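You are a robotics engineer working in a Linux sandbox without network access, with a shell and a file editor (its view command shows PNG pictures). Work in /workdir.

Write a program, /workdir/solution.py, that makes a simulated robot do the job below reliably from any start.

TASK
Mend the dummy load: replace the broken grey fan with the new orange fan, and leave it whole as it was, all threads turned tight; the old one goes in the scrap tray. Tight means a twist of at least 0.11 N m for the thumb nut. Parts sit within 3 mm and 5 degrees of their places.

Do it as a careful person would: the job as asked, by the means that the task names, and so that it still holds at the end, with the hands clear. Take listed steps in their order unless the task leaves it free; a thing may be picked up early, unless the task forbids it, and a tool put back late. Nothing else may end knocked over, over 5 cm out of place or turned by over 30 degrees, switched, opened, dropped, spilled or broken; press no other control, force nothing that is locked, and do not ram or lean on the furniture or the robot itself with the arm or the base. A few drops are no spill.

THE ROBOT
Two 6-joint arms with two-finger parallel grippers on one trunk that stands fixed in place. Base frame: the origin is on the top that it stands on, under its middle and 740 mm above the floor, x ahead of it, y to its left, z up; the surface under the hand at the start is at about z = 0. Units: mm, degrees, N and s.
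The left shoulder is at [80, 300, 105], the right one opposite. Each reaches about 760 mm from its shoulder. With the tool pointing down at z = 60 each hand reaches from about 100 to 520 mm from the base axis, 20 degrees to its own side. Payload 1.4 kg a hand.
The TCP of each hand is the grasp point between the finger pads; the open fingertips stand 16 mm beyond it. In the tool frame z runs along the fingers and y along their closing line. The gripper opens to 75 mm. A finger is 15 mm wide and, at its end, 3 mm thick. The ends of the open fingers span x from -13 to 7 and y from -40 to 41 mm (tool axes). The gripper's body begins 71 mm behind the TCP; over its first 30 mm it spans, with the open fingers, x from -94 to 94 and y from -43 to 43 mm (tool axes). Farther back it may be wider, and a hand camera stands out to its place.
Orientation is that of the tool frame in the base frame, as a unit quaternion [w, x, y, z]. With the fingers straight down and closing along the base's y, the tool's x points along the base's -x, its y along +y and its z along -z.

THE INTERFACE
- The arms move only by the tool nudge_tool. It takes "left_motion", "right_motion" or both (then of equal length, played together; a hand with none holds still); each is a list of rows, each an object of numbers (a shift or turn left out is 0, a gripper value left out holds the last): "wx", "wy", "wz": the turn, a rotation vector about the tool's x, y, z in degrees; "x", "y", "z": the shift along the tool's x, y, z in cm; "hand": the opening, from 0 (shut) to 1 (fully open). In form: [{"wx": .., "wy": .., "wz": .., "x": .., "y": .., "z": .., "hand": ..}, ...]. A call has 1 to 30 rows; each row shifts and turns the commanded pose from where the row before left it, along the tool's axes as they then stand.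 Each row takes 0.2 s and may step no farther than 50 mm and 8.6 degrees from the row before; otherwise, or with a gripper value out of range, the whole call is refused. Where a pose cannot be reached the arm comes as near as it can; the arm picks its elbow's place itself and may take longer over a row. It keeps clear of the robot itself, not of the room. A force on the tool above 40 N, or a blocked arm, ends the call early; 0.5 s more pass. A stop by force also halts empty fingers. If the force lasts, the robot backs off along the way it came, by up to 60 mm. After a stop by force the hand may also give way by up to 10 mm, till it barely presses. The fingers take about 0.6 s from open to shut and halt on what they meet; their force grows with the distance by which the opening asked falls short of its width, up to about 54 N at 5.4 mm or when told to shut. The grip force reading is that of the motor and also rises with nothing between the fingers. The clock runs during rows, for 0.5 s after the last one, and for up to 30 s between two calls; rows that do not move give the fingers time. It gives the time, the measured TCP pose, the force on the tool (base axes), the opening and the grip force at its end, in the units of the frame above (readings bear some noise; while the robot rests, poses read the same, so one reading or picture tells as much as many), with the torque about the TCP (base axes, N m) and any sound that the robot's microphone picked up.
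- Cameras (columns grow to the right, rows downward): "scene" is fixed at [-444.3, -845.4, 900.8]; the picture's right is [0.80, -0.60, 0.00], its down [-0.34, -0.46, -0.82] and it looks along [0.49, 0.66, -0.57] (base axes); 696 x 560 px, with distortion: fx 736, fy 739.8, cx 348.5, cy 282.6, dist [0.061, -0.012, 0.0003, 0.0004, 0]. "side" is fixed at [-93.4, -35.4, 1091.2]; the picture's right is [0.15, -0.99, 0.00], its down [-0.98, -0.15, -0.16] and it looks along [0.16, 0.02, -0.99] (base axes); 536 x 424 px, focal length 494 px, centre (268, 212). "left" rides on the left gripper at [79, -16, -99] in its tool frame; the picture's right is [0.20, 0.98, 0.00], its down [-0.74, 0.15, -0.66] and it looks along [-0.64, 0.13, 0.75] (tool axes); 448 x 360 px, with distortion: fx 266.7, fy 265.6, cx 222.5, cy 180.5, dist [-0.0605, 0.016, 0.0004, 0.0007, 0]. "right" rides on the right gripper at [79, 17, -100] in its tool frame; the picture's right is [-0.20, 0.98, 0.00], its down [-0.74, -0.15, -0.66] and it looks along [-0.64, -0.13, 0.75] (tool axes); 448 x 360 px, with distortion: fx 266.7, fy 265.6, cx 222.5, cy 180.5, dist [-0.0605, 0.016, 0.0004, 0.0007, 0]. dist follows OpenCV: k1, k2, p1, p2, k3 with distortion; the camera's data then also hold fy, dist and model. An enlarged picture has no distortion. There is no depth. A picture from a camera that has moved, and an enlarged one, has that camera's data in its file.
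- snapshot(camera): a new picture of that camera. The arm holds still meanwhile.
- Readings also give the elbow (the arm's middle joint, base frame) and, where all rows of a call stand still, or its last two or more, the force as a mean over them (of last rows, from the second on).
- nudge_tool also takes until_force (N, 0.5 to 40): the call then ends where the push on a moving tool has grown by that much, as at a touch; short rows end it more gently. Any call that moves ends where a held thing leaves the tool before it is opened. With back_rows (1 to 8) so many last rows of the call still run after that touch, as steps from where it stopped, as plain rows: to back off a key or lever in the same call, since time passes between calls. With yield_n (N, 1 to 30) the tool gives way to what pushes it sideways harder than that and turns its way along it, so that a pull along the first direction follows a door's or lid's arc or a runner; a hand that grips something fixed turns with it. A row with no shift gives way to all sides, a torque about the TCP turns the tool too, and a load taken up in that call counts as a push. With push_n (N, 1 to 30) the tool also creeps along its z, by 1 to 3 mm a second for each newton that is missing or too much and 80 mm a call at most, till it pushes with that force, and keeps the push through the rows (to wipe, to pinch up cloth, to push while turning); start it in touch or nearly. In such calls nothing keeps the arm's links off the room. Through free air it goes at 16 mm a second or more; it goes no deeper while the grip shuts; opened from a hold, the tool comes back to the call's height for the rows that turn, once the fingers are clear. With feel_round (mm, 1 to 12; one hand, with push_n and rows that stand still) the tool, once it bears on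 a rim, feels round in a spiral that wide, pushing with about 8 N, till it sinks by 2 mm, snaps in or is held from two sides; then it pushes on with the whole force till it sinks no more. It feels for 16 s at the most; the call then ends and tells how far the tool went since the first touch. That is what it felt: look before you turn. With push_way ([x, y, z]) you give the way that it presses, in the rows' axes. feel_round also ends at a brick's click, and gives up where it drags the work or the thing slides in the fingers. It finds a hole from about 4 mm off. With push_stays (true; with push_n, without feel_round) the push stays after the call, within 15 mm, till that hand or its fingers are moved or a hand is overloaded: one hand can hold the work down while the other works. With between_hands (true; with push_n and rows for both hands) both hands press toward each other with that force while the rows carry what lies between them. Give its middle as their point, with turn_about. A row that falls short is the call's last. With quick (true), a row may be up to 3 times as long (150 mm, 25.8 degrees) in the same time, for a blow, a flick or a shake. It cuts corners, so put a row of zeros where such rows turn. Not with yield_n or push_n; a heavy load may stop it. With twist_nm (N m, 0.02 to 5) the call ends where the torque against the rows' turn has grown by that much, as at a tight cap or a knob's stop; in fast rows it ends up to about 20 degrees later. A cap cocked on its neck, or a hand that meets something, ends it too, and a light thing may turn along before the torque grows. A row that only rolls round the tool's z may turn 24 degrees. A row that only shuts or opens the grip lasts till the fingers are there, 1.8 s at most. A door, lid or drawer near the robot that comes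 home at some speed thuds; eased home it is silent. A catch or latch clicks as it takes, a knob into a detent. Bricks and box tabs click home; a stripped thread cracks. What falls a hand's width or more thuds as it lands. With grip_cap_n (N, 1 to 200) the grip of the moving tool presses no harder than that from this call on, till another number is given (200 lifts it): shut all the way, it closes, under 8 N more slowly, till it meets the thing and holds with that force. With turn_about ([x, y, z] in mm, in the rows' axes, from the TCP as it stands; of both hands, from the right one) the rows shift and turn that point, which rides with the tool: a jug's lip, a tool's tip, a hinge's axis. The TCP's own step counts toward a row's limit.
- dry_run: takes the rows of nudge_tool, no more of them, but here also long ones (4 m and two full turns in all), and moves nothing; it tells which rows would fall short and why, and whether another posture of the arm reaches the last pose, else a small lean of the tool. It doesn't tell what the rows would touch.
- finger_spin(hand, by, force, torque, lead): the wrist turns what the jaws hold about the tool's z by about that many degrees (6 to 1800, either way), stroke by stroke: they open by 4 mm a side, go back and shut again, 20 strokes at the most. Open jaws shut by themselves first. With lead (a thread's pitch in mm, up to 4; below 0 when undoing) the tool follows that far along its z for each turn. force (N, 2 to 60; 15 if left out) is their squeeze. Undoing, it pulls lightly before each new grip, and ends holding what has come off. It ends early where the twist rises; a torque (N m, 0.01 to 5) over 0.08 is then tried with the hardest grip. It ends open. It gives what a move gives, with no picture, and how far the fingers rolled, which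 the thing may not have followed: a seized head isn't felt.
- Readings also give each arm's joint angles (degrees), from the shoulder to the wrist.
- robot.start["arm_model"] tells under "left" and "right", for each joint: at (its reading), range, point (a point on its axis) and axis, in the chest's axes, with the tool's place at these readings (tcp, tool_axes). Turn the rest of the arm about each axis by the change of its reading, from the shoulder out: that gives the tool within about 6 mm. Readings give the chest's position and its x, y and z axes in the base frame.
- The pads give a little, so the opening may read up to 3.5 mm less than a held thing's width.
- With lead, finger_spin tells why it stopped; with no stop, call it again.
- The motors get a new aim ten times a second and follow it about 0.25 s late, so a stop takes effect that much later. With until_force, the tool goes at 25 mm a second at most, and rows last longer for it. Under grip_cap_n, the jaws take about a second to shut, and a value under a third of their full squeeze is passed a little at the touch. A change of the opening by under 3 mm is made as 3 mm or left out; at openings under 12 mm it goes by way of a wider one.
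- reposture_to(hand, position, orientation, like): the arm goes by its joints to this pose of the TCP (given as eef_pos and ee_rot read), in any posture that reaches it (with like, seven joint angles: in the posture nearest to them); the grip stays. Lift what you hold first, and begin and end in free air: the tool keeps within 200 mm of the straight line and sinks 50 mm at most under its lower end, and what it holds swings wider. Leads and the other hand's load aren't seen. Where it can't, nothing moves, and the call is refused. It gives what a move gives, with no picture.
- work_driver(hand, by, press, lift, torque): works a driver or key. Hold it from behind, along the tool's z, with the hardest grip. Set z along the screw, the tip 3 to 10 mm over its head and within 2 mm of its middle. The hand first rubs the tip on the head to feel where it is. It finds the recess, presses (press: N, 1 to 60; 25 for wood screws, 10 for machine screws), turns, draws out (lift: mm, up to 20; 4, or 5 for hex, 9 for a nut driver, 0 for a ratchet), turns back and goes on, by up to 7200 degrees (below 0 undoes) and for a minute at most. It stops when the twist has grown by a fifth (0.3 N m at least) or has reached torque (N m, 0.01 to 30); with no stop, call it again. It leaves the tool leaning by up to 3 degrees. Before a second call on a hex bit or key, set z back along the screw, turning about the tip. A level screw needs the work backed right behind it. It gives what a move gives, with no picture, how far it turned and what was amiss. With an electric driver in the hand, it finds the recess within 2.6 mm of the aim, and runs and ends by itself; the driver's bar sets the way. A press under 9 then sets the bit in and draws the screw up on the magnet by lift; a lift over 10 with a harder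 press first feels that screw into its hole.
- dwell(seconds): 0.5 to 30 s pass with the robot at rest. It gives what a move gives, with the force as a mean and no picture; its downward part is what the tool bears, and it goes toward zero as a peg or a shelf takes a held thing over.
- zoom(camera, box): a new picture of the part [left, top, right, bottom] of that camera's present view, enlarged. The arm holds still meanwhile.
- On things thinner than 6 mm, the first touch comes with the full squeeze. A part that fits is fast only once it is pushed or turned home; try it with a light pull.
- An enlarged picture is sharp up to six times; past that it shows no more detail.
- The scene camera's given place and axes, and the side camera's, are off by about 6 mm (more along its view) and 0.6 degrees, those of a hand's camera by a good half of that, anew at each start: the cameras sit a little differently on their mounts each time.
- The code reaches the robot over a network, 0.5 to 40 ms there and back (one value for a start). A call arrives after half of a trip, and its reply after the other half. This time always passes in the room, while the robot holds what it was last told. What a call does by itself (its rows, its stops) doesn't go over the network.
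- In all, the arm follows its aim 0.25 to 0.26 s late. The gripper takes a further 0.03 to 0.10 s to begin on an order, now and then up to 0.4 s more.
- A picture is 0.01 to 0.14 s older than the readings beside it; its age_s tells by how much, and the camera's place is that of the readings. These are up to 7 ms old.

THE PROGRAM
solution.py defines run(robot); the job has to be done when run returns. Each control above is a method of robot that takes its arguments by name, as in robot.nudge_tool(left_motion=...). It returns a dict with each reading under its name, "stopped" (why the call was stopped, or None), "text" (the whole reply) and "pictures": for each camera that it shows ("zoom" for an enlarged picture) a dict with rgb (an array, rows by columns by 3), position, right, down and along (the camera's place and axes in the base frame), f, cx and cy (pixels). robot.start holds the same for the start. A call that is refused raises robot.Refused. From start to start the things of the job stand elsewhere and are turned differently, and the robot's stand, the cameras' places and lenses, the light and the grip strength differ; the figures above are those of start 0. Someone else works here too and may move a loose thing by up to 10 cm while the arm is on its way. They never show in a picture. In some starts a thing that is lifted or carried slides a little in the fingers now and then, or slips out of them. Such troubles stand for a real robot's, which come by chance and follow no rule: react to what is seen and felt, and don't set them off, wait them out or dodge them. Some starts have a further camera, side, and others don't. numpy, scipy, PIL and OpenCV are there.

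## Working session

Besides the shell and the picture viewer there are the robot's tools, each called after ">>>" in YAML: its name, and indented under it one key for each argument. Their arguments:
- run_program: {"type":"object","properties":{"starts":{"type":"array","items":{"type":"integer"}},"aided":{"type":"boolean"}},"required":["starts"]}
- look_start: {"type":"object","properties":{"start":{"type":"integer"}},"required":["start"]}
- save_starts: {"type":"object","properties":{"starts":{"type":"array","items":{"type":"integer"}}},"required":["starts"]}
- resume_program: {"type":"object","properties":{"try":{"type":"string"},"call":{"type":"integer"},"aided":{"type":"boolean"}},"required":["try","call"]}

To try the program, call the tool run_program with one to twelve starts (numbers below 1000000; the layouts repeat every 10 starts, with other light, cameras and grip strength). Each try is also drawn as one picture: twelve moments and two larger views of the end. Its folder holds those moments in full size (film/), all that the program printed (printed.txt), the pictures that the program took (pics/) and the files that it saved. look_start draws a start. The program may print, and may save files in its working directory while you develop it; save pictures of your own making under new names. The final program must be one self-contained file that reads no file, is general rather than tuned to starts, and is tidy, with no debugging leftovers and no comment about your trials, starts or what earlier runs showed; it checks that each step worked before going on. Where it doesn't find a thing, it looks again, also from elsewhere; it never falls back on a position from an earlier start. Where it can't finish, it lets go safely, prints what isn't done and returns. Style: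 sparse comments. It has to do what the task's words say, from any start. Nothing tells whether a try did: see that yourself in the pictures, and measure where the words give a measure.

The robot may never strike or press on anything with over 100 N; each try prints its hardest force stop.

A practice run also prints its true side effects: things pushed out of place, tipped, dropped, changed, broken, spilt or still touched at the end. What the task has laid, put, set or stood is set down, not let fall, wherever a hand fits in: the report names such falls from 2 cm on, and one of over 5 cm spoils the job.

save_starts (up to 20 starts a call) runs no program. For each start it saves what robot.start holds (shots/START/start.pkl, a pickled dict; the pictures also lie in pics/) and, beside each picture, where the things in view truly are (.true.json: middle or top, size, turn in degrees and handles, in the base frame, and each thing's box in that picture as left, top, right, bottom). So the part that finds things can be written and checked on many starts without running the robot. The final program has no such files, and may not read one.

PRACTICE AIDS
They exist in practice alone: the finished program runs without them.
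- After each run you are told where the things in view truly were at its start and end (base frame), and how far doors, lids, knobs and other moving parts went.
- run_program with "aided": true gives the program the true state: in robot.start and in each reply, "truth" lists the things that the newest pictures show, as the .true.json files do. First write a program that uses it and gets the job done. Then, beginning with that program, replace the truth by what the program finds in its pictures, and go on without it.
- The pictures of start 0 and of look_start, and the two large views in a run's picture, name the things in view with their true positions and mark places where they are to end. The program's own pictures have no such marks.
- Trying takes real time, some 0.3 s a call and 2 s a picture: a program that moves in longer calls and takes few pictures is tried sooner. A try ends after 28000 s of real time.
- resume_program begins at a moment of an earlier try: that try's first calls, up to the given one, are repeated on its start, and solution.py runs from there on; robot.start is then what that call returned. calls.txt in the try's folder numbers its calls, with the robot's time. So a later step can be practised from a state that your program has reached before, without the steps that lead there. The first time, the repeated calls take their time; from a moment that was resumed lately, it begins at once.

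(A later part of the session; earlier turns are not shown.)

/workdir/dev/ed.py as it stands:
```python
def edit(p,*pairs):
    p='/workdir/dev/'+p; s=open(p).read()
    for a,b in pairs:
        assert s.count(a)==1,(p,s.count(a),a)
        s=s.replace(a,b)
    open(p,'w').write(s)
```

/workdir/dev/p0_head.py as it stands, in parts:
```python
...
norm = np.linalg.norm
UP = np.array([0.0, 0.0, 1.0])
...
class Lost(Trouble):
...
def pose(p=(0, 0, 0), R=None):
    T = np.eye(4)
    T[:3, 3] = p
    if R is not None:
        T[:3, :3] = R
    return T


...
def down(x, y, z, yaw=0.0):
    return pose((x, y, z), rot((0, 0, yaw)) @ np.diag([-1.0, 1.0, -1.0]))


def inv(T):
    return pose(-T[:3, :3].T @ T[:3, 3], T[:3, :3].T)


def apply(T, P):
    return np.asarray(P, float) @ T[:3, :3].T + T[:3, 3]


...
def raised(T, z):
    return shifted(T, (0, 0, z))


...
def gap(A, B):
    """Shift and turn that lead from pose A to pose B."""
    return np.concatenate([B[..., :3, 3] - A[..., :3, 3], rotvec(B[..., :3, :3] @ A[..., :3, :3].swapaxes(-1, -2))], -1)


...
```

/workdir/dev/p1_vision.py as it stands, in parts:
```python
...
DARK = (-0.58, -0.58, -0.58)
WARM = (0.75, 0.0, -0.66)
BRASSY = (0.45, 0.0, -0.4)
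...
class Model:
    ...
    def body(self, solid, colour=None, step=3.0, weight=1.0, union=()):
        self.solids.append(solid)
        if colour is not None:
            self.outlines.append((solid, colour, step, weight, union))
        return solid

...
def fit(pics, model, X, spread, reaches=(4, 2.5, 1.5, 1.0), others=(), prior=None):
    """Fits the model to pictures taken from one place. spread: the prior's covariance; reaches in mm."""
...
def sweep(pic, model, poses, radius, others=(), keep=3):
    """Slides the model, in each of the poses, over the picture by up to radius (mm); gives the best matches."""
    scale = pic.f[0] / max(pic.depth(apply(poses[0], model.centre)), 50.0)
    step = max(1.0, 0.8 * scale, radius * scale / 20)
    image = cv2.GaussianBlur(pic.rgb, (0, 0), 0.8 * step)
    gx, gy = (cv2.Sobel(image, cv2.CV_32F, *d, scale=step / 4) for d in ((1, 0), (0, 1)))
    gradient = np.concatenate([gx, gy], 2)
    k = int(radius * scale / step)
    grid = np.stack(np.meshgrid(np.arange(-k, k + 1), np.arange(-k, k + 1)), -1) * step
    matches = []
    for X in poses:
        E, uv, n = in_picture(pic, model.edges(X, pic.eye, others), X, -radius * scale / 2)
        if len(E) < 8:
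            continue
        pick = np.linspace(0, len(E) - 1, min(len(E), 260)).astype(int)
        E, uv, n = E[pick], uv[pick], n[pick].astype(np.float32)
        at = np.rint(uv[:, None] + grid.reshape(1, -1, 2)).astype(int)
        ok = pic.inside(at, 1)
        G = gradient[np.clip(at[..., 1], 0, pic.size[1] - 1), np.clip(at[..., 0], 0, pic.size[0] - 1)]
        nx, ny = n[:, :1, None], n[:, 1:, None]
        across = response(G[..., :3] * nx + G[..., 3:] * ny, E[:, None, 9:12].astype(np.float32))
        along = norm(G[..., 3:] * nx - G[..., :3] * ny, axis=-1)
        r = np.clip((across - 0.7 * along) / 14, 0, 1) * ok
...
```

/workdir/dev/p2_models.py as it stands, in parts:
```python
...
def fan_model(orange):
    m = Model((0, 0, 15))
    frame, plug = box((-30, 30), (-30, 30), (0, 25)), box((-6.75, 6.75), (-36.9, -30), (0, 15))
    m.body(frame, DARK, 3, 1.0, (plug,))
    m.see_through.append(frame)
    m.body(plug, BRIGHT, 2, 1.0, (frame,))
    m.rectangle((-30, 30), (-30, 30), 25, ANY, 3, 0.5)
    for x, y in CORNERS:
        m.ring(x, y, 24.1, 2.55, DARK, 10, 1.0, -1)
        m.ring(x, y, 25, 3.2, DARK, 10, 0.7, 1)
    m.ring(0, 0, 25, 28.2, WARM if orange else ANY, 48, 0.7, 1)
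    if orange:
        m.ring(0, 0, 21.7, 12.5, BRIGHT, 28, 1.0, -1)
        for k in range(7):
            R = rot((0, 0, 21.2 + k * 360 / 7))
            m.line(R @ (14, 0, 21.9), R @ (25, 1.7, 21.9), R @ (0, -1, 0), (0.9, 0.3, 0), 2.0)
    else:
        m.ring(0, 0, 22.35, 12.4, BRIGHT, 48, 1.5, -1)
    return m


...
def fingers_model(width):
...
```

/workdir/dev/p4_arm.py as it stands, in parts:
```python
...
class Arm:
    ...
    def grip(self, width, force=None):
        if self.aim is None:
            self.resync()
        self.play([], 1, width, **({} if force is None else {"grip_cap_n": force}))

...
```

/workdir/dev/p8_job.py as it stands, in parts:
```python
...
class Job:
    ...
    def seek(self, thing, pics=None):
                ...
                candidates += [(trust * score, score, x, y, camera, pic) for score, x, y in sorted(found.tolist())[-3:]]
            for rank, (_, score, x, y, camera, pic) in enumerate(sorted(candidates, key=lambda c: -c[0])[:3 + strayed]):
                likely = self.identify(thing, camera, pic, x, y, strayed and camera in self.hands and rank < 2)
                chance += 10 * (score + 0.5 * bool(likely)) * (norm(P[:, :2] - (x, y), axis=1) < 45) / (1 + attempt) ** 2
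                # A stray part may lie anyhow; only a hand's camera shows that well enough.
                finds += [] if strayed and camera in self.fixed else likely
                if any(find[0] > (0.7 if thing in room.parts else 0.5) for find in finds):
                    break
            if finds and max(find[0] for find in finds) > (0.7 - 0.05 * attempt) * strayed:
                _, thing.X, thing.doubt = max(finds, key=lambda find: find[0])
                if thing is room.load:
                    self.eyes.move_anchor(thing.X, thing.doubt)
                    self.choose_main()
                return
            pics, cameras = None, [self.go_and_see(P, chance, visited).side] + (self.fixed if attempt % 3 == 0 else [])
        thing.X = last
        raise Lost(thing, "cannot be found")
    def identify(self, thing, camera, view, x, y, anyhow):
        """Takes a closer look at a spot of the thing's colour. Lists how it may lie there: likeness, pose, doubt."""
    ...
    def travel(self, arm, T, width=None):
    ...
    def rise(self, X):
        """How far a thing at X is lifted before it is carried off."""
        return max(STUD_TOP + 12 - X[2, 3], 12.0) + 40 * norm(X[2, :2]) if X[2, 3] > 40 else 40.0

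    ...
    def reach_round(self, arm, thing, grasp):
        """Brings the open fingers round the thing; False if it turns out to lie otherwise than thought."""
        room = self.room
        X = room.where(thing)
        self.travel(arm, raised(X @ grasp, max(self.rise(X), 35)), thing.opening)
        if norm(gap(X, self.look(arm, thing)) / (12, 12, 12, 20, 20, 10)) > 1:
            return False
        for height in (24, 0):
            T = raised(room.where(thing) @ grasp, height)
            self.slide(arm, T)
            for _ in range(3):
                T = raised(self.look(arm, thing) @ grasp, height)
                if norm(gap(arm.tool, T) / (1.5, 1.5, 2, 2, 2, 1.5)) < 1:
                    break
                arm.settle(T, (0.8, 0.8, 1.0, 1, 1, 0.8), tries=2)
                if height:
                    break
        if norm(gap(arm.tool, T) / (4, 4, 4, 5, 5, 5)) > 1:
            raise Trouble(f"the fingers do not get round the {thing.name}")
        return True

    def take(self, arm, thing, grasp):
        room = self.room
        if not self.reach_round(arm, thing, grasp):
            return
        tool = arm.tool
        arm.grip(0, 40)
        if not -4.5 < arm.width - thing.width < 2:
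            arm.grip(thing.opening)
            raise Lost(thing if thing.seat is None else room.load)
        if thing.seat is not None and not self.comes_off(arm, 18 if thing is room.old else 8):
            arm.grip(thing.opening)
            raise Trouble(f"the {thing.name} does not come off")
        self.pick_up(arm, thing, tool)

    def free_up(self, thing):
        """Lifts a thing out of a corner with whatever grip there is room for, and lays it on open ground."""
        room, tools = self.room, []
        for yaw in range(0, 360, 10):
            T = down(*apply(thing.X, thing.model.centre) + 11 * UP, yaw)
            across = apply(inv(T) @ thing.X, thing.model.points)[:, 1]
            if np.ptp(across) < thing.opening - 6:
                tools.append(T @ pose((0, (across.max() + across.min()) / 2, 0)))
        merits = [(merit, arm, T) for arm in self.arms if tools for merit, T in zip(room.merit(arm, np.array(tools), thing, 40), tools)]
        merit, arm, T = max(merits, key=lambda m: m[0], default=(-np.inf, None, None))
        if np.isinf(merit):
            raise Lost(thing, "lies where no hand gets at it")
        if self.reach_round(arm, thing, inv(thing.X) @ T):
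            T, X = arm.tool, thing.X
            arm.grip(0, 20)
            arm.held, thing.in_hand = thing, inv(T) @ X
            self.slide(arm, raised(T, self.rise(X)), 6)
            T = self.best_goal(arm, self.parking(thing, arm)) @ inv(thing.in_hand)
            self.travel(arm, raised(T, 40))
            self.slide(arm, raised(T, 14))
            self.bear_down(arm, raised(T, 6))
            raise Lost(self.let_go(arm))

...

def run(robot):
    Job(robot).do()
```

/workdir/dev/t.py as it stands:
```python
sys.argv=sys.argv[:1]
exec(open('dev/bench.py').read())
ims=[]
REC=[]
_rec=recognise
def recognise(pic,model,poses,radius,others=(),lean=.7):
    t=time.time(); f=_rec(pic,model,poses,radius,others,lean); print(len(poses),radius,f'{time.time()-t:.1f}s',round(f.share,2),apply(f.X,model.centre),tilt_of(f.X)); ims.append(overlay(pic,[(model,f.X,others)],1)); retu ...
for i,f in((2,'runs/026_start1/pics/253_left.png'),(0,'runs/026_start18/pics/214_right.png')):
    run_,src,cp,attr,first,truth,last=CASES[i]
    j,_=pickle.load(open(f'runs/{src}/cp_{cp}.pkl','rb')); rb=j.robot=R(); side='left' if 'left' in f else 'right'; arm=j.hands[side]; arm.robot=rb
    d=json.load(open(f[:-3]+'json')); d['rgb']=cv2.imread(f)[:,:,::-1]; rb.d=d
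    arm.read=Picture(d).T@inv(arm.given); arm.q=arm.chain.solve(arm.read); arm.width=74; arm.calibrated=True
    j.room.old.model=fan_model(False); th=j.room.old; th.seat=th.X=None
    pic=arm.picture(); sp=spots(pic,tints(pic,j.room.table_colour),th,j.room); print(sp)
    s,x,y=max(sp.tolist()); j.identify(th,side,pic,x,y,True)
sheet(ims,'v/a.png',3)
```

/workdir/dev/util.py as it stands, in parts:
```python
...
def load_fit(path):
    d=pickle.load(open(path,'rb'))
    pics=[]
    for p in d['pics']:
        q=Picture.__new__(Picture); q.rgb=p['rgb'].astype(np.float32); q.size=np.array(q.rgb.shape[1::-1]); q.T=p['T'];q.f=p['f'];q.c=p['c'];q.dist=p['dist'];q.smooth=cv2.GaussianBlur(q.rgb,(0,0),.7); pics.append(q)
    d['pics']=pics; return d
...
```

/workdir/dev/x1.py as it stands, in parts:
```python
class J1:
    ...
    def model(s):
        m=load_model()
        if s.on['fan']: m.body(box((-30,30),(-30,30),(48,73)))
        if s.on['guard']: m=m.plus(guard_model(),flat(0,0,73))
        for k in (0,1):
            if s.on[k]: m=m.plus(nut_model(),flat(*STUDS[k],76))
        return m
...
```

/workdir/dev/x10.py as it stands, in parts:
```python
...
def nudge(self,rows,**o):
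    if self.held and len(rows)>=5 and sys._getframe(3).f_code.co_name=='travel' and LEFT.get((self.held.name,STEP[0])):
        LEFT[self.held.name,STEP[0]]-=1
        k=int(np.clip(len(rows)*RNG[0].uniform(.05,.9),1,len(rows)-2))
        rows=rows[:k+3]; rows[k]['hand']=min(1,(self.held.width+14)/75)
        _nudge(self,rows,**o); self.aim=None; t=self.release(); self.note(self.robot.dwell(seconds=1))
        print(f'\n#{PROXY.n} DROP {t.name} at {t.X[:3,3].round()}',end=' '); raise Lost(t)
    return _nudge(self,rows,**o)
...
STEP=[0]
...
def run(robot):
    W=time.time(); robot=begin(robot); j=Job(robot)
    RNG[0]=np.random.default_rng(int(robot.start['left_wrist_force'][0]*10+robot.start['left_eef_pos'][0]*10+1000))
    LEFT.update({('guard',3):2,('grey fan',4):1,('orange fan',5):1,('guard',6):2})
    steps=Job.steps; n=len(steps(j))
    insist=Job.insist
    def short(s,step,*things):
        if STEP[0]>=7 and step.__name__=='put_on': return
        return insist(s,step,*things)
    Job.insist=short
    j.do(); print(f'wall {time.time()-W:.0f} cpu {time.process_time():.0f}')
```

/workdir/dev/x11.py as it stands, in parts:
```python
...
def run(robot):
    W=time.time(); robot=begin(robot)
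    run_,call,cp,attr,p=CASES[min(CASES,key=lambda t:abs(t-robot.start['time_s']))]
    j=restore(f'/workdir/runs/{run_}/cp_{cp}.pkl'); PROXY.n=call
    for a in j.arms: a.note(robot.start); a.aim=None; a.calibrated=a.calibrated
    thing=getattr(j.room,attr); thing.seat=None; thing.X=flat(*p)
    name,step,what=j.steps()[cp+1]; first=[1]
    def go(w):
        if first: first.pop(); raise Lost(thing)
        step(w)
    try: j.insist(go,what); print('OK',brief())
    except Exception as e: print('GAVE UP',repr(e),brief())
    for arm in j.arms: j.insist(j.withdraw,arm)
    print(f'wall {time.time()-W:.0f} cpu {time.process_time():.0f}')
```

View /workdir/v/a.png

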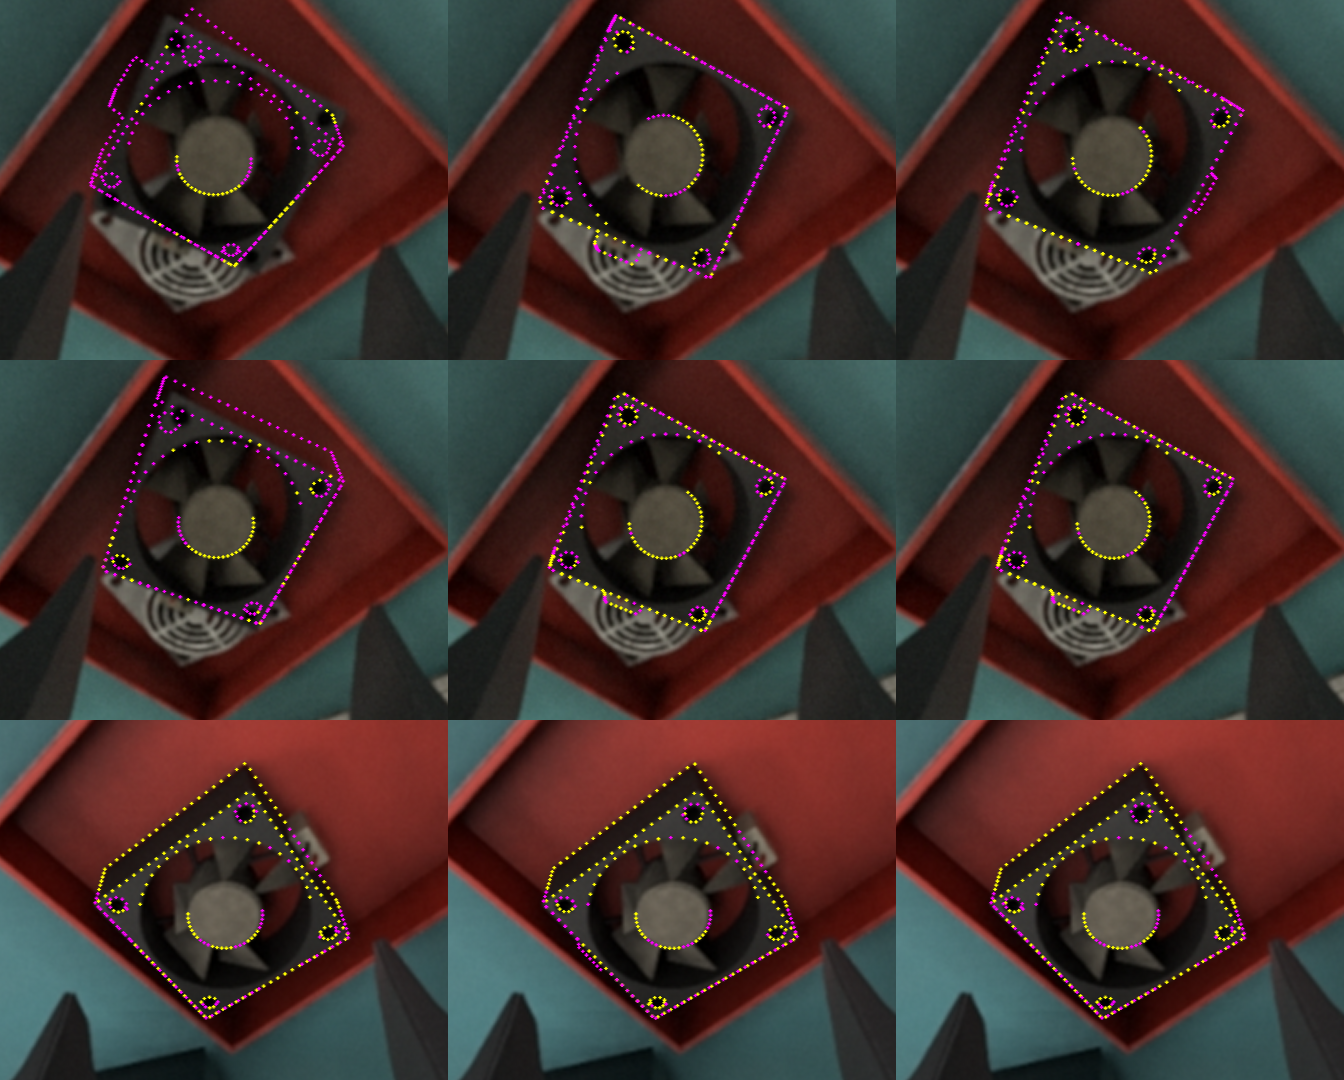

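```bash
cd /workdir; cat > /tmp/e.py <<'EOF'
import sys; sys.path.insert(0,'/workdir/dev')
from ed import edit
edit('p2_models.py',("""    m.body(frame, DARK, 3, 1.0, (plug,))""","""    m.body(frame, DARK if orange else DULL, 3, 1.0, (plug,))"""))
edit('p1_vision.py',("""WARM = (""","""DULL = (-0.3, -0.15, -0.15)
WARM = ("""),
("""    step = max(1.0, 0.8 * scale, radius * scale / 20)
""","""    steps, most = (20, 260) if len(poses) < 100 else (13, 130)
    step = max(1.0, 0.8 * scale, radius * scale / steps)
"""),("min(len(E), 260)","min(len(E), most)"))
EOF
python3 /tmp/e.py; sed -i 's/^sheet(ims.*/sheet(ims,"v\/a.png",3)/' dev/t.py; dev/mk dev/t.py; cat > dev/t1.py <<'EOF'
old={}; exec(open('/workdir/dev/bak26/p0_head.py').read()+open('/workdir/dev/bak26/p1_vision.py').read()+open('/workdir/dev/bak26/p2_models.py').read(),old)
Ms={'old':old['fan_model'](False),'new':fan_model(False)}
true=pickle.load(open('/tmp/grey.pkl','rb'))
false=[f for f in sorted(glob.glob('runs/027_start18/fits/*.pkl')) if int(f.split('/')[-1][:4])>262]+[f for f in sorted(glob.glob('runs/029_start10/fits/*.pkl')) if int(f.split('/')[-1][:4])>280]
for name,files in(('true',true),('false',false)):
    rows=[]
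    for f in files:
        d=load_fit(f); oth=[(fingers_model(60 if 'in_hand' in f else 75),d['tool'])] if d['tool'] is not None else []
        if name=='false' and abs(fit(d['pics'],Ms['old'],d['X'],[.05]*6,(1,),oth).share-d['share'])>.12: continue
        fs=[fit(d['pics'],M,d['X'],d['spread'],(3,2,1.5,1),oth) for M in Ms.values()]
        rows.append([f.share for f in fs]+[norm(gap(fs[0].X,fs[1].X))])
    rows=np.array(rows); print(name,len(rows),list(Ms)); print(np.percentile(rows,[0,10,50,90,100],axis=0))
EOF
dev/mk dev/t1.py
```

```text
[[  0.12 195.    90.  ]
 [  0.47 245.   325.  ]]
60 40 3.8s 0.2 [224.   338.5   15.89] 0.047000416455109384
406 32 6.9s 0.34 [221.   340.21  25.06] 28.05288757982882
4 8 0.3s 0.43 [219.85 341.57  25.86] 15.634301127937963
60 40 4.3s 0.24 [218.77 343.38  31.18] 0.47866458224589264
406 32 7.0s 0.47 [219.87 341.55  25.89] 16.538925968812038
4 8 0.3s 0.48 [219.93 341.45  25.73] 16.74088655100367
[[   0.14  180.   -200.  ]
 [   0.14  130.    -85.  ]
 [   0.36  255.     70.  ]
 [   0.53  185.    150.  ]]
60 40 4.1s 0.6 [174.52 160.32  22.33] 0.5258456412246568
406 32 6.1s 0.59 [174.51 160.33  22.36] 0.6367002985192161
4 8 0.3s 0.6 [174.5  160.33  22.39] 0.6579238404061871
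true 40 ['old', 'new']
[[0.56 0.64 0.01]
 [0.68 0.71 0.02]
 [0.78 0.81 0.04]
 [0.85 0.9  0.1 ]
 [0.89 0.93 0.15]]
false 6 ['old', 'new']
[[0.11 0.1  0.06]
 [0.18 0.15 0.07]
 [0.37 0.31 0.36]
 [0.47 0.4  0.97]
 [0.49 0.4  1.16]]
```

```bash
cd /workdir; cat > /tmp/e.py <<'EOF'
import sys; sys.path.insert(0,'/workdir/dev')
from ed import edit
edit('p8_job.py',("""            T = down(*apply(thing.X, thing.model.centre) + 11 * UP, yaw)
            across = apply(inv(T) @ thing.X, thing.model.points)[:, 1]
            if np.ptp(across) < thing.opening - 6:
                tools.append(T @ pose((0, (across.max() + across.min()) / 2, 0)))
""","""            T = down(*apply(thing.X, thing.model.centre), yaw)
            _, across, deep = apply(inv(T) @ thing.X, thing.model.points).T
            touch = max(deep[side * across > np.max(side * across) - 1.5].min() for side in (1, -1))
            if np.ptp(across) < thing.opening - 6:
                tools.append(T @ pose((0, (across.max() + across.min()) / 2, touch - 9)))
"""),
("""        if not -4.5 < arm.width - thing.width < 2:
            arm.grip(thing.opening)
            raise Lost(thing if""","""        # The scrap fan may as well be held across its plug.
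        if not -4.5 < arm.width - thing.width < (9 if thing is room.old and thing.seat is None else 2):
            arm.grip(thing.opening)
            raise Lost(thing if"""),
("(0.7 - 0.05 * attempt) * strayed","(0.65 - 0.05 * attempt) * strayed"))
EOF
python3 /tmp/e.py; python3 - <<'EOF'
import re
s=open('/workdir/dev/x11.py').read()
s=s.replace("    thing=getattr(j.room,attr)","    j.room.old.model=fan_model(False)\n    thing=getattr(j.room,attr)")
s=s.replace("def run(robot):","_id=Job.identify\ndef identify(s,*a):\n    if time.time()-T0>500: raise RuntimeError('too slow')\n    return _id(s,*a)\nJob.identify=identify; T0=time.time()\ndef run(robot):")
open('/workdir/dev/x11.py','w').write(s)
EOF
dev/build dev/x11.py
```

```text
(no output)
```

>>> resume_program:
  try: "026_start18"
  call: 175
  aided: true

```text
start 18: the program ran to its end; ended at 318 s after 9 calls; force stops 0; side effects: broken fan was dropped, not set down; broken grey fan was let fall 5 cm into its place; picture: runs/031_start18/film.png
truly, at the start (base frame, mm): dummy load middle [184.0, -133.0, 41.0], turned -45.0 degrees; new orange fan middle [261.0, 52.0, 13.0], turned 66.0 degrees; white fan guard middle [184.0, -133.0, 81.0], turned -45.0 degrees; thumb nut middle [149.0, -133.0, 88.0], turned -45.0 degrees; thumb nut middle [219.0, -133.0, 88.0], turned -45.0 degrees; broken grey fan middle [182.0, -136.0, 61.0], turned -45.0 degrees; scrap tray top [172.0, 184.0, 4.0], turned -89.0 degrees; scrap tray middle [172.0, 184.0, 14.0], turned -89.0 degrees; fan leaflet middle [452.0, -41.0, 133.0], turned -98.0 degrees
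truly, at the end (base frame, mm): dummy load middle [184.0, -133.0, 41.0], turned -45.0 degrees; new orange fan middle [261.0, 52.0, 13.0], turned 66.0 degrees; white fan guard middle [244.0, -359.0, 8.0], turned -118.0 degrees; thumb nut middle [262.0, -244.0, 12.0], turned -55.0 degrees; broken grey fan middle [184.0, 157.0, 17.0], turned 175.0 degrees; scrap tray top [172.0, 184.0, 4.0], turned -89.0 degrees; scrap tray middle [172.0, 184.0, 14.0], turned -89.0 degrees; fan leaflet middle [452.0, -41.0, 133.0], turned -98.0 degrees
#175 TROUBLE Lost('the grey fan is not where it was')
GAVE UP RuntimeError('too slow') dum[184,-133,41]y-45t0 ora[261,52,13]y66t0 fan[244,-359,8]y-118t0 thu[262,-244,12]y-55t0 gre[184,157,17]y175t0 scr[172,184,14]y-89t0
wall 20 cpu 2
```

>>> resume_program:
  try: "026_start6"
  call: 229
  aided: true

```text
start 6: the program ran to its end; ended at 407 s after 8 calls; force stops 0; side effects: broken fan was dropped, not set down; broken grey fan was let fall 7 cm into its place; picture: runs/032_start6/film.png
truly, at the start (base frame, mm): dummy load middle [170.0, -21.0, 41.0], turned -119.0 degrees; new orange fan middle [243.0, -321.0, 13.0], turned 28.0 degrees; white fan guard middle [170.0, -21.0, 81.0], turned -119.0 degrees; thumb nut middle [160.0, 13.0, 88.0], turned -119.0 degrees; thumb nut middle [179.0, -55.0, 88.0], turned -119.0 degrees; broken grey fan middle [167.0, -20.0, 61.0], turned -119.0 degrees; scrap tray top [256.0, 260.0, 4.0], turned -82.0 degrees; scrap tray middle [256.0, 260.0, 14.0], turned -82.0 degrees; fan leaflet middle [454.0, -116.0, 133.0], turned -92.0 degrees
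truly, at the end (base frame, mm): dummy load middle [170.0, -21.0, 41.0], turned -119.0 degrees; new orange fan middle [243.0, -321.0, 13.0], turned 28.0 degrees; white fan guard middle [294.0, -441.0, 8.0], turned -151.0 degrees; thumb nut middle [232.0, -188.0, 12.0], turned 53.0 degrees; thumb nut middle [254.0, -109.0, 12.0], turned -15.0 degrees; broken grey fan middle [243.0, 166.0, 28.0], turned -82.0 degrees; scrap tray top [256.0, 260.0, 4.0], turned -82.0 degrees; scrap tray middle [256.0, 260.0, 14.0], turned -82.0 degrees; fan leaflet middle [454.0, -116.0, 133.0], turned -92.0 degrees
#229 TROUBLE Lost('the grey fan is not where it was')
GAVE UP RuntimeError('too slow') dum[170,-21,41]y-119t0 ora[243,-321,13]y28t0 fan[294,-441,8]y-151t0 thu[232,-188,12]y53t0 thu[254,-109,12]y-15t0 gre[243,166,28]y-82t37 scr[256,260,14]y-82t0
wall 11 cpu 2
```

>>> resume_program:
  try: "026_start10"
  call: 222
  aided: true

```text
start 10: the program ran to its end; ended at 726 s after 83 calls; force stops 0; side effects: none; picture: runs/033_start10/film.png
truly, at the start (base frame, mm): dummy load middle [172.0, 105.0, 41.0], turned -97.0 degrees; new orange fan middle [28.0, -119.0, 13.0], turned 65.0 degrees; white fan guard middle [172.0, 105.0, 81.0], turned -97.0 degrees; thumb nut middle [151.0, 133.0, 88.0], turned -97.0 degrees; thumb nut middle [194.0, 77.0, 88.0], turned -97.0 degrees; broken grey fan middle [169.0, 106.0, 61.0], turned -97.0 degrees; scrap tray top [209.0, 352.0, 4.0], turned -61.0 degrees; scrap tray middle [209.0, 352.0, 14.0], turned -61.0 degrees; fan leaflet middle [460.0, 53.0, 133.0], turned -82.0 degrees
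truly, at the end (base frame, mm): dummy load middle [172.0, 105.0, 41.0], turned -97.0 degrees; new orange fan middle [28.0, -119.0, 13.0], turned 65.0 degrees; white fan guard middle [127.0, 515.0, 8.0], turned 91.0 degrees; thumb nut middle [223.0, 221.0, 12.0], turned -52.0 degrees; thumb nut middle [264.0, 81.0, 12.0], turned -8.0 degrees; broken grey fan middle [288.0, 146.0, 13.0], turned -37.0 degrees; scrap tray top [209.0, 352.0, 4.0], turned -61.0 degrees; scrap tray middle [209.0, 352.0, 14.0], turned -61.0 degrees; fan leaflet middle [460.0, 53.0, 133.0], turned -82.0 degrees
#222 TROUBLE Lost('the grey fan is not where it was')
#232 found k0 [253. 188.  31.] tilt 29 truth [([236.0, 184.0, 31.0], 28)] #234 TROUBLE Lost('the grey fan lies where no hand gets at it')
#265 found k0 [253. 186.  32.] tilt 29 truth [([236.0, 184.0, 31.0], 28)] #265 TROUBLE Lost('the grey fan lies where no hand gets at it')
#294 found k0 [244. 181.  37.] tilt 30 truth [([236.0, 184.0, 31.0], 28)] #297 TROUBLE Lost('the grey fan is not where it was')
GAVE UP RuntimeError('too slow') dum[172,105,41]y-97t0 ora[28,-119,13]y65t0 fan[127,515,8]y91t0 thu[223,221,12]y-52t0 thu[264,81,12]y-8t0 gre[288,146,13]y-37t0 scr[209,352,14]y-61t0
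wall 529 cpu 272
```

```bash
cd /workdir; sed -i 's/^Job.identify=identify; T0=time.time()/Job.identify=identify; T0=[0]/; s/time.time()-T0>500/time.time()-T0[0]>500/; s/W=time.time(); robot=begin(robot)/W=T0[0]=time.time(); robot=begin(robot)/' dev/x11.py; dev/build dev/x11.py; dev/log 033_start10 232 236 200 | grep -v -E "crept|identify"; dev/log 033_start10 294 297 200 | grep -v -E "crept|identify"; dev/idlog 033_start10 222 330 0.45
```

```text
#233 t=435.9 left rows=28 p=[238.3, 194.4, 89.3] F=[0.5, 0.2, 1.3] Mz=-0.01 w=73.8 g=0.0
 0234_001_measure share=0.68 n=264 d=[ 0.56 -2.3 0.21 0.17 -0.36 -0.34] 
 alike 0.67654981325597 0.6750057818210984
 alike 0.67654981325597 0.6349990859446941
 alike 0.67654981325597 0.7031872145162386
 TROUBLE Lost('the grey fan lies where no hand gets at it') Traceback (most recent call last):
 dum[172,105,41]y-97t0 ora[28,-119,13]y65t0 fan[127,515,8]y91t0 thu[223,221,12]y-52t0 thu[264,81,12]y-8t0 gre[236,184,31]y-50t28 scr[209,352,14]y-61t0
#235 t=438.1 left rows=4 p=[239.2, 193.8, 124.0] F=[-0.2, 0.7, -2.7] Mz=0.03 w=73.8 g=0.0
#295 t=705.6 left rows=25 p=[256.2, 411.5, 156.6] F=[-1.6, -2.1, -2.1] Mz=-0.02 w=73.8 g=0.1
#296 t=711.8 right rows=28 p=[244.0, 178.1, 74.2] F=[3.0, 5.5, 0.3] Mz=-0.02 w=75.0 g=0.1
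 0297_002_measure share=0.32 n=198 d=[ 39.33 -38.41 -10.26 -1. -9.84 6.5 ] 
 alike 0.31847603278980985 0.2631604385227517
 alike 0.31847603278980985 0.3160929545226602
 alike 0.31847603278980985 0.3400579033845779
 TROUBLE Lost('the grey fan is not where it was') Traceback (most recent call last):
 if not self.reach_round(arm, thing, grasp):
 if norm(gap(X, self.look(arm, thing)) / (12, 12, 12, 20, 20, 10)) > 1:
 dum[172,105,41]y-97t0 ora[28,-119,13]y65t0 fan[127,515,8]y91t0 thu[223,221,12]y-52t0 thu[264,81,12]y-8t0 gre[288,146,13]y-37t0 scr[209,352,14]y-61t0
224 left [255, 200, 0] 0.7 168 [246, 190, 18, 29, 43] [0.63, 0.0, 1.0]
235 left [255, 190, 0] 0.63 274 [247, 188, 19, 29, -47] [0.74, 0.0, 1.0]
235 left [180, 90, 0] 0.5 201 [189, 75, 20, 45, -6] [0.42, 0.0, 0.0]
242 left [183, 126, 48] 0.45 268 [191, 123, 48, 0, -8] [0.49, 0.0, 1.0]
266 left [255, 190, 0] 0.61 276 [247, 189, 19, 29, -47] [0.75, 0.0, 1.0]
284 right [260, 220, 0] 0.64 267 [237, 184, 24, 30, 131] [0.81, 0.0, 1.0]
```

>>> resume_program:
  try: "026_start6"
  call: 229
  aided: true

```text
start 6: the program ran to its end; ended at 496 s after 51 calls; force stops 0; side effects: none; picture: runs/034_start6/film.png
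truly, at the start (base frame, mm): dummy load middle [170.0, -21.0, 41.0], turned -119.0 degrees; new orange fan middle [243.0, -321.0, 13.0], turned 28.0 degrees; white fan guard middle [170.0, -21.0, 81.0], turned -119.0 degrees; thumb nut middle [160.0, 13.0, 88.0], turned -119.0 degrees; thumb nut middle [179.0, -55.0, 88.0], turned -119.0 degrees; broken grey fan middle [167.0, -20.0, 61.0], turned -119.0 degrees; scrap tray top [256.0, 260.0, 4.0], turned -82.0 degrees; scrap tray middle [256.0, 260.0, 14.0], turned -82.0 degrees; fan leaflet middle [454.0, -116.0, 133.0], turned -92.0 degrees
truly, at the end (base frame, mm): dummy load middle [170.0, -21.0, 41.0], turned -119.0 degrees; new orange fan middle [243.0, -321.0, 13.0], turned 28.0 degrees; white fan guard middle [294.0, -441.0, 8.0], turned -151.0 degrees; thumb nut middle [232.0, -188.0, 12.0], turned 53.0 degrees; thumb nut middle [254.0, -109.0, 12.0], turned -15.0 degrees; broken grey fan middle [257.0, 257.0, 17.0], turned 37.0 degrees; scrap tray top [256.0, 260.0, 4.0], turned -82.0 degrees; scrap tray middle [256.0, 260.0, 14.0], turned -82.0 degrees; fan leaflet middle [454.0, -116.0, 133.0], turned -92.0 degrees
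#229 TROUBLE Lost('the grey fan is not where it was')
#252 found k0 [245. 172.  27.] tilt 39 truth [([243.0, 166.0, 28.0], 37)] OK dum[170,-21,41]y-119t0 ora[243,-321,13]y28t0 fan[294,-441,8]y-151t0 thu[232,-188,12]y53t0 thu[254,-109,12]y-15t0 gre[257,257,17]y37t0 scr[256,260,14]y-82t0
wall 160 cpu 51
```

>>> resume_program:
  try: "026_start18"
  call: 175
  aided: true

```text
start 18: the program ran to its end; ended at 341 s after 21 calls; force stops 0; side effects: broken fan was dropped, not set down; broken grey fan was let fall 5 cm into its place; picture: runs/035_start18/film.png
truly, at the start (base frame, mm): dummy load middle [184.0, -133.0, 41.0], turned -45.0 degrees; new orange fan middle [261.0, 52.0, 13.0], turned 66.0 degrees; white fan guard middle [184.0, -133.0, 81.0], turned -45.0 degrees; thumb nut middle [149.0, -133.0, 88.0], turned -45.0 degrees; thumb nut middle [219.0, -133.0, 88.0], turned -45.0 degrees; broken grey fan middle [182.0, -136.0, 61.0], turned -45.0 degrees; scrap tray top [172.0, 184.0, 4.0], turned -89.0 degrees; scrap tray middle [172.0, 184.0, 14.0], turned -89.0 degrees; fan leaflet middle [452.0, -41.0, 133.0], turned -98.0 degrees
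truly, at the end (base frame, mm): dummy load middle [184.0, -133.0, 41.0], turned -45.0 degrees; new orange fan middle [261.0, 52.0, 13.0], turned 66.0 degrees; white fan guard middle [244.0, -359.0, 8.0], turned -118.0 degrees; thumb nut middle [287.0, -82.0, 12.0], turned -88.0 degrees; thumb nut middle [262.0, -244.0, 12.0], turned -55.0 degrees; broken grey fan middle [184.0, 157.0, 17.0], turned 175.0 degrees; scrap tray top [172.0, 184.0, 4.0], turned -89.0 degrees; scrap tray middle [172.0, 184.0, 14.0], turned -89.0 degrees; fan leaflet middle [452.0, -41.0, 133.0], turned -98.0 degrees
#175 TROUBLE Lost('the grey fan is not where it was')
#182 found k0 [174. 159.  15.] tilt 0 truth [([184.0, 157.0, 17.0], 0)] #189 TROUBLE Lost('the grey fan lies where no hand gets at it')
#194 found k0 [187. 156.  15.] tilt 0 truth [([184.0, 157.0, 17.0], 0)] OK dum[184,-133,41]y-45t0 ora[261,52,13]y66t0 fan[244,-359,8]y-118t0 thu[287,-82,12]y-88t0 thu[262,-244,12]y-55t0 gre[184,157,17]y175t0 scr[172,184,14]y-89t0
wall 53 cpu 11
```

```bash
cd /workdir; cat > /tmp/e.py <<'EOF'
import sys; sys.path.insert(0,'/workdir/dev')
from ed import edit
edit('p8_job.py',("""        self.travel(arm, raised(X @ grasp, max(self.rise(X), 35)), thing.opening)
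""","""        over = apply(X, thing.model.points)[:, 2].max() + 36 - (X @ grasp)[2, 3]
        self.travel(arm, raised(X @ grasp, max(self.rise(X), 35, over * (thing.seat is None))), thing.opening)
"""))
s=open('/workdir/dev/x10.py').read()
s=s.replace("LEFT.update({('guard',3):2,('grey fan',4):1,('orange fan',5):1,('guard',6):2})","LEFT.update({('guard',3):1,('grey fan',4):1,('orange fan',5):0,('guard',6):0,('thumb nut',2):1}); T0[0]=W")
s=s.replace("def run(robot):","""_id=Job.identify
def identify(s,*a):
    if time.time()-T0[0]>1100: raise RuntimeError('too slow')
    return _id(s,*a)
Job.identify=identify; T0=[0]
_mount=Job.mount; LATE={'orange fan':1,'guard':1}
_holding=Job.holding
def holding(s,arm,place,height):
    if sys._getframe(1).f_code.co_name=='mount' and LATE.get(arm.held.name):
        LATE[arm.held.name]=0; LEFT[arm.held.name,STEP[0]]=1; SPAN[:]=.6,.95
    return _holding(s,arm,place,height)
Job.holding=holding; SPAN=[.05,.6]
def run(robot):""").replace("uniform(.05,.9)","uniform(*SPAN)")
open('/workdir/dev/x10.py','w').write(s)
EOF
python3 /tmp/e.py; dev/build dev/x10.py
```

```text
(no output)
```

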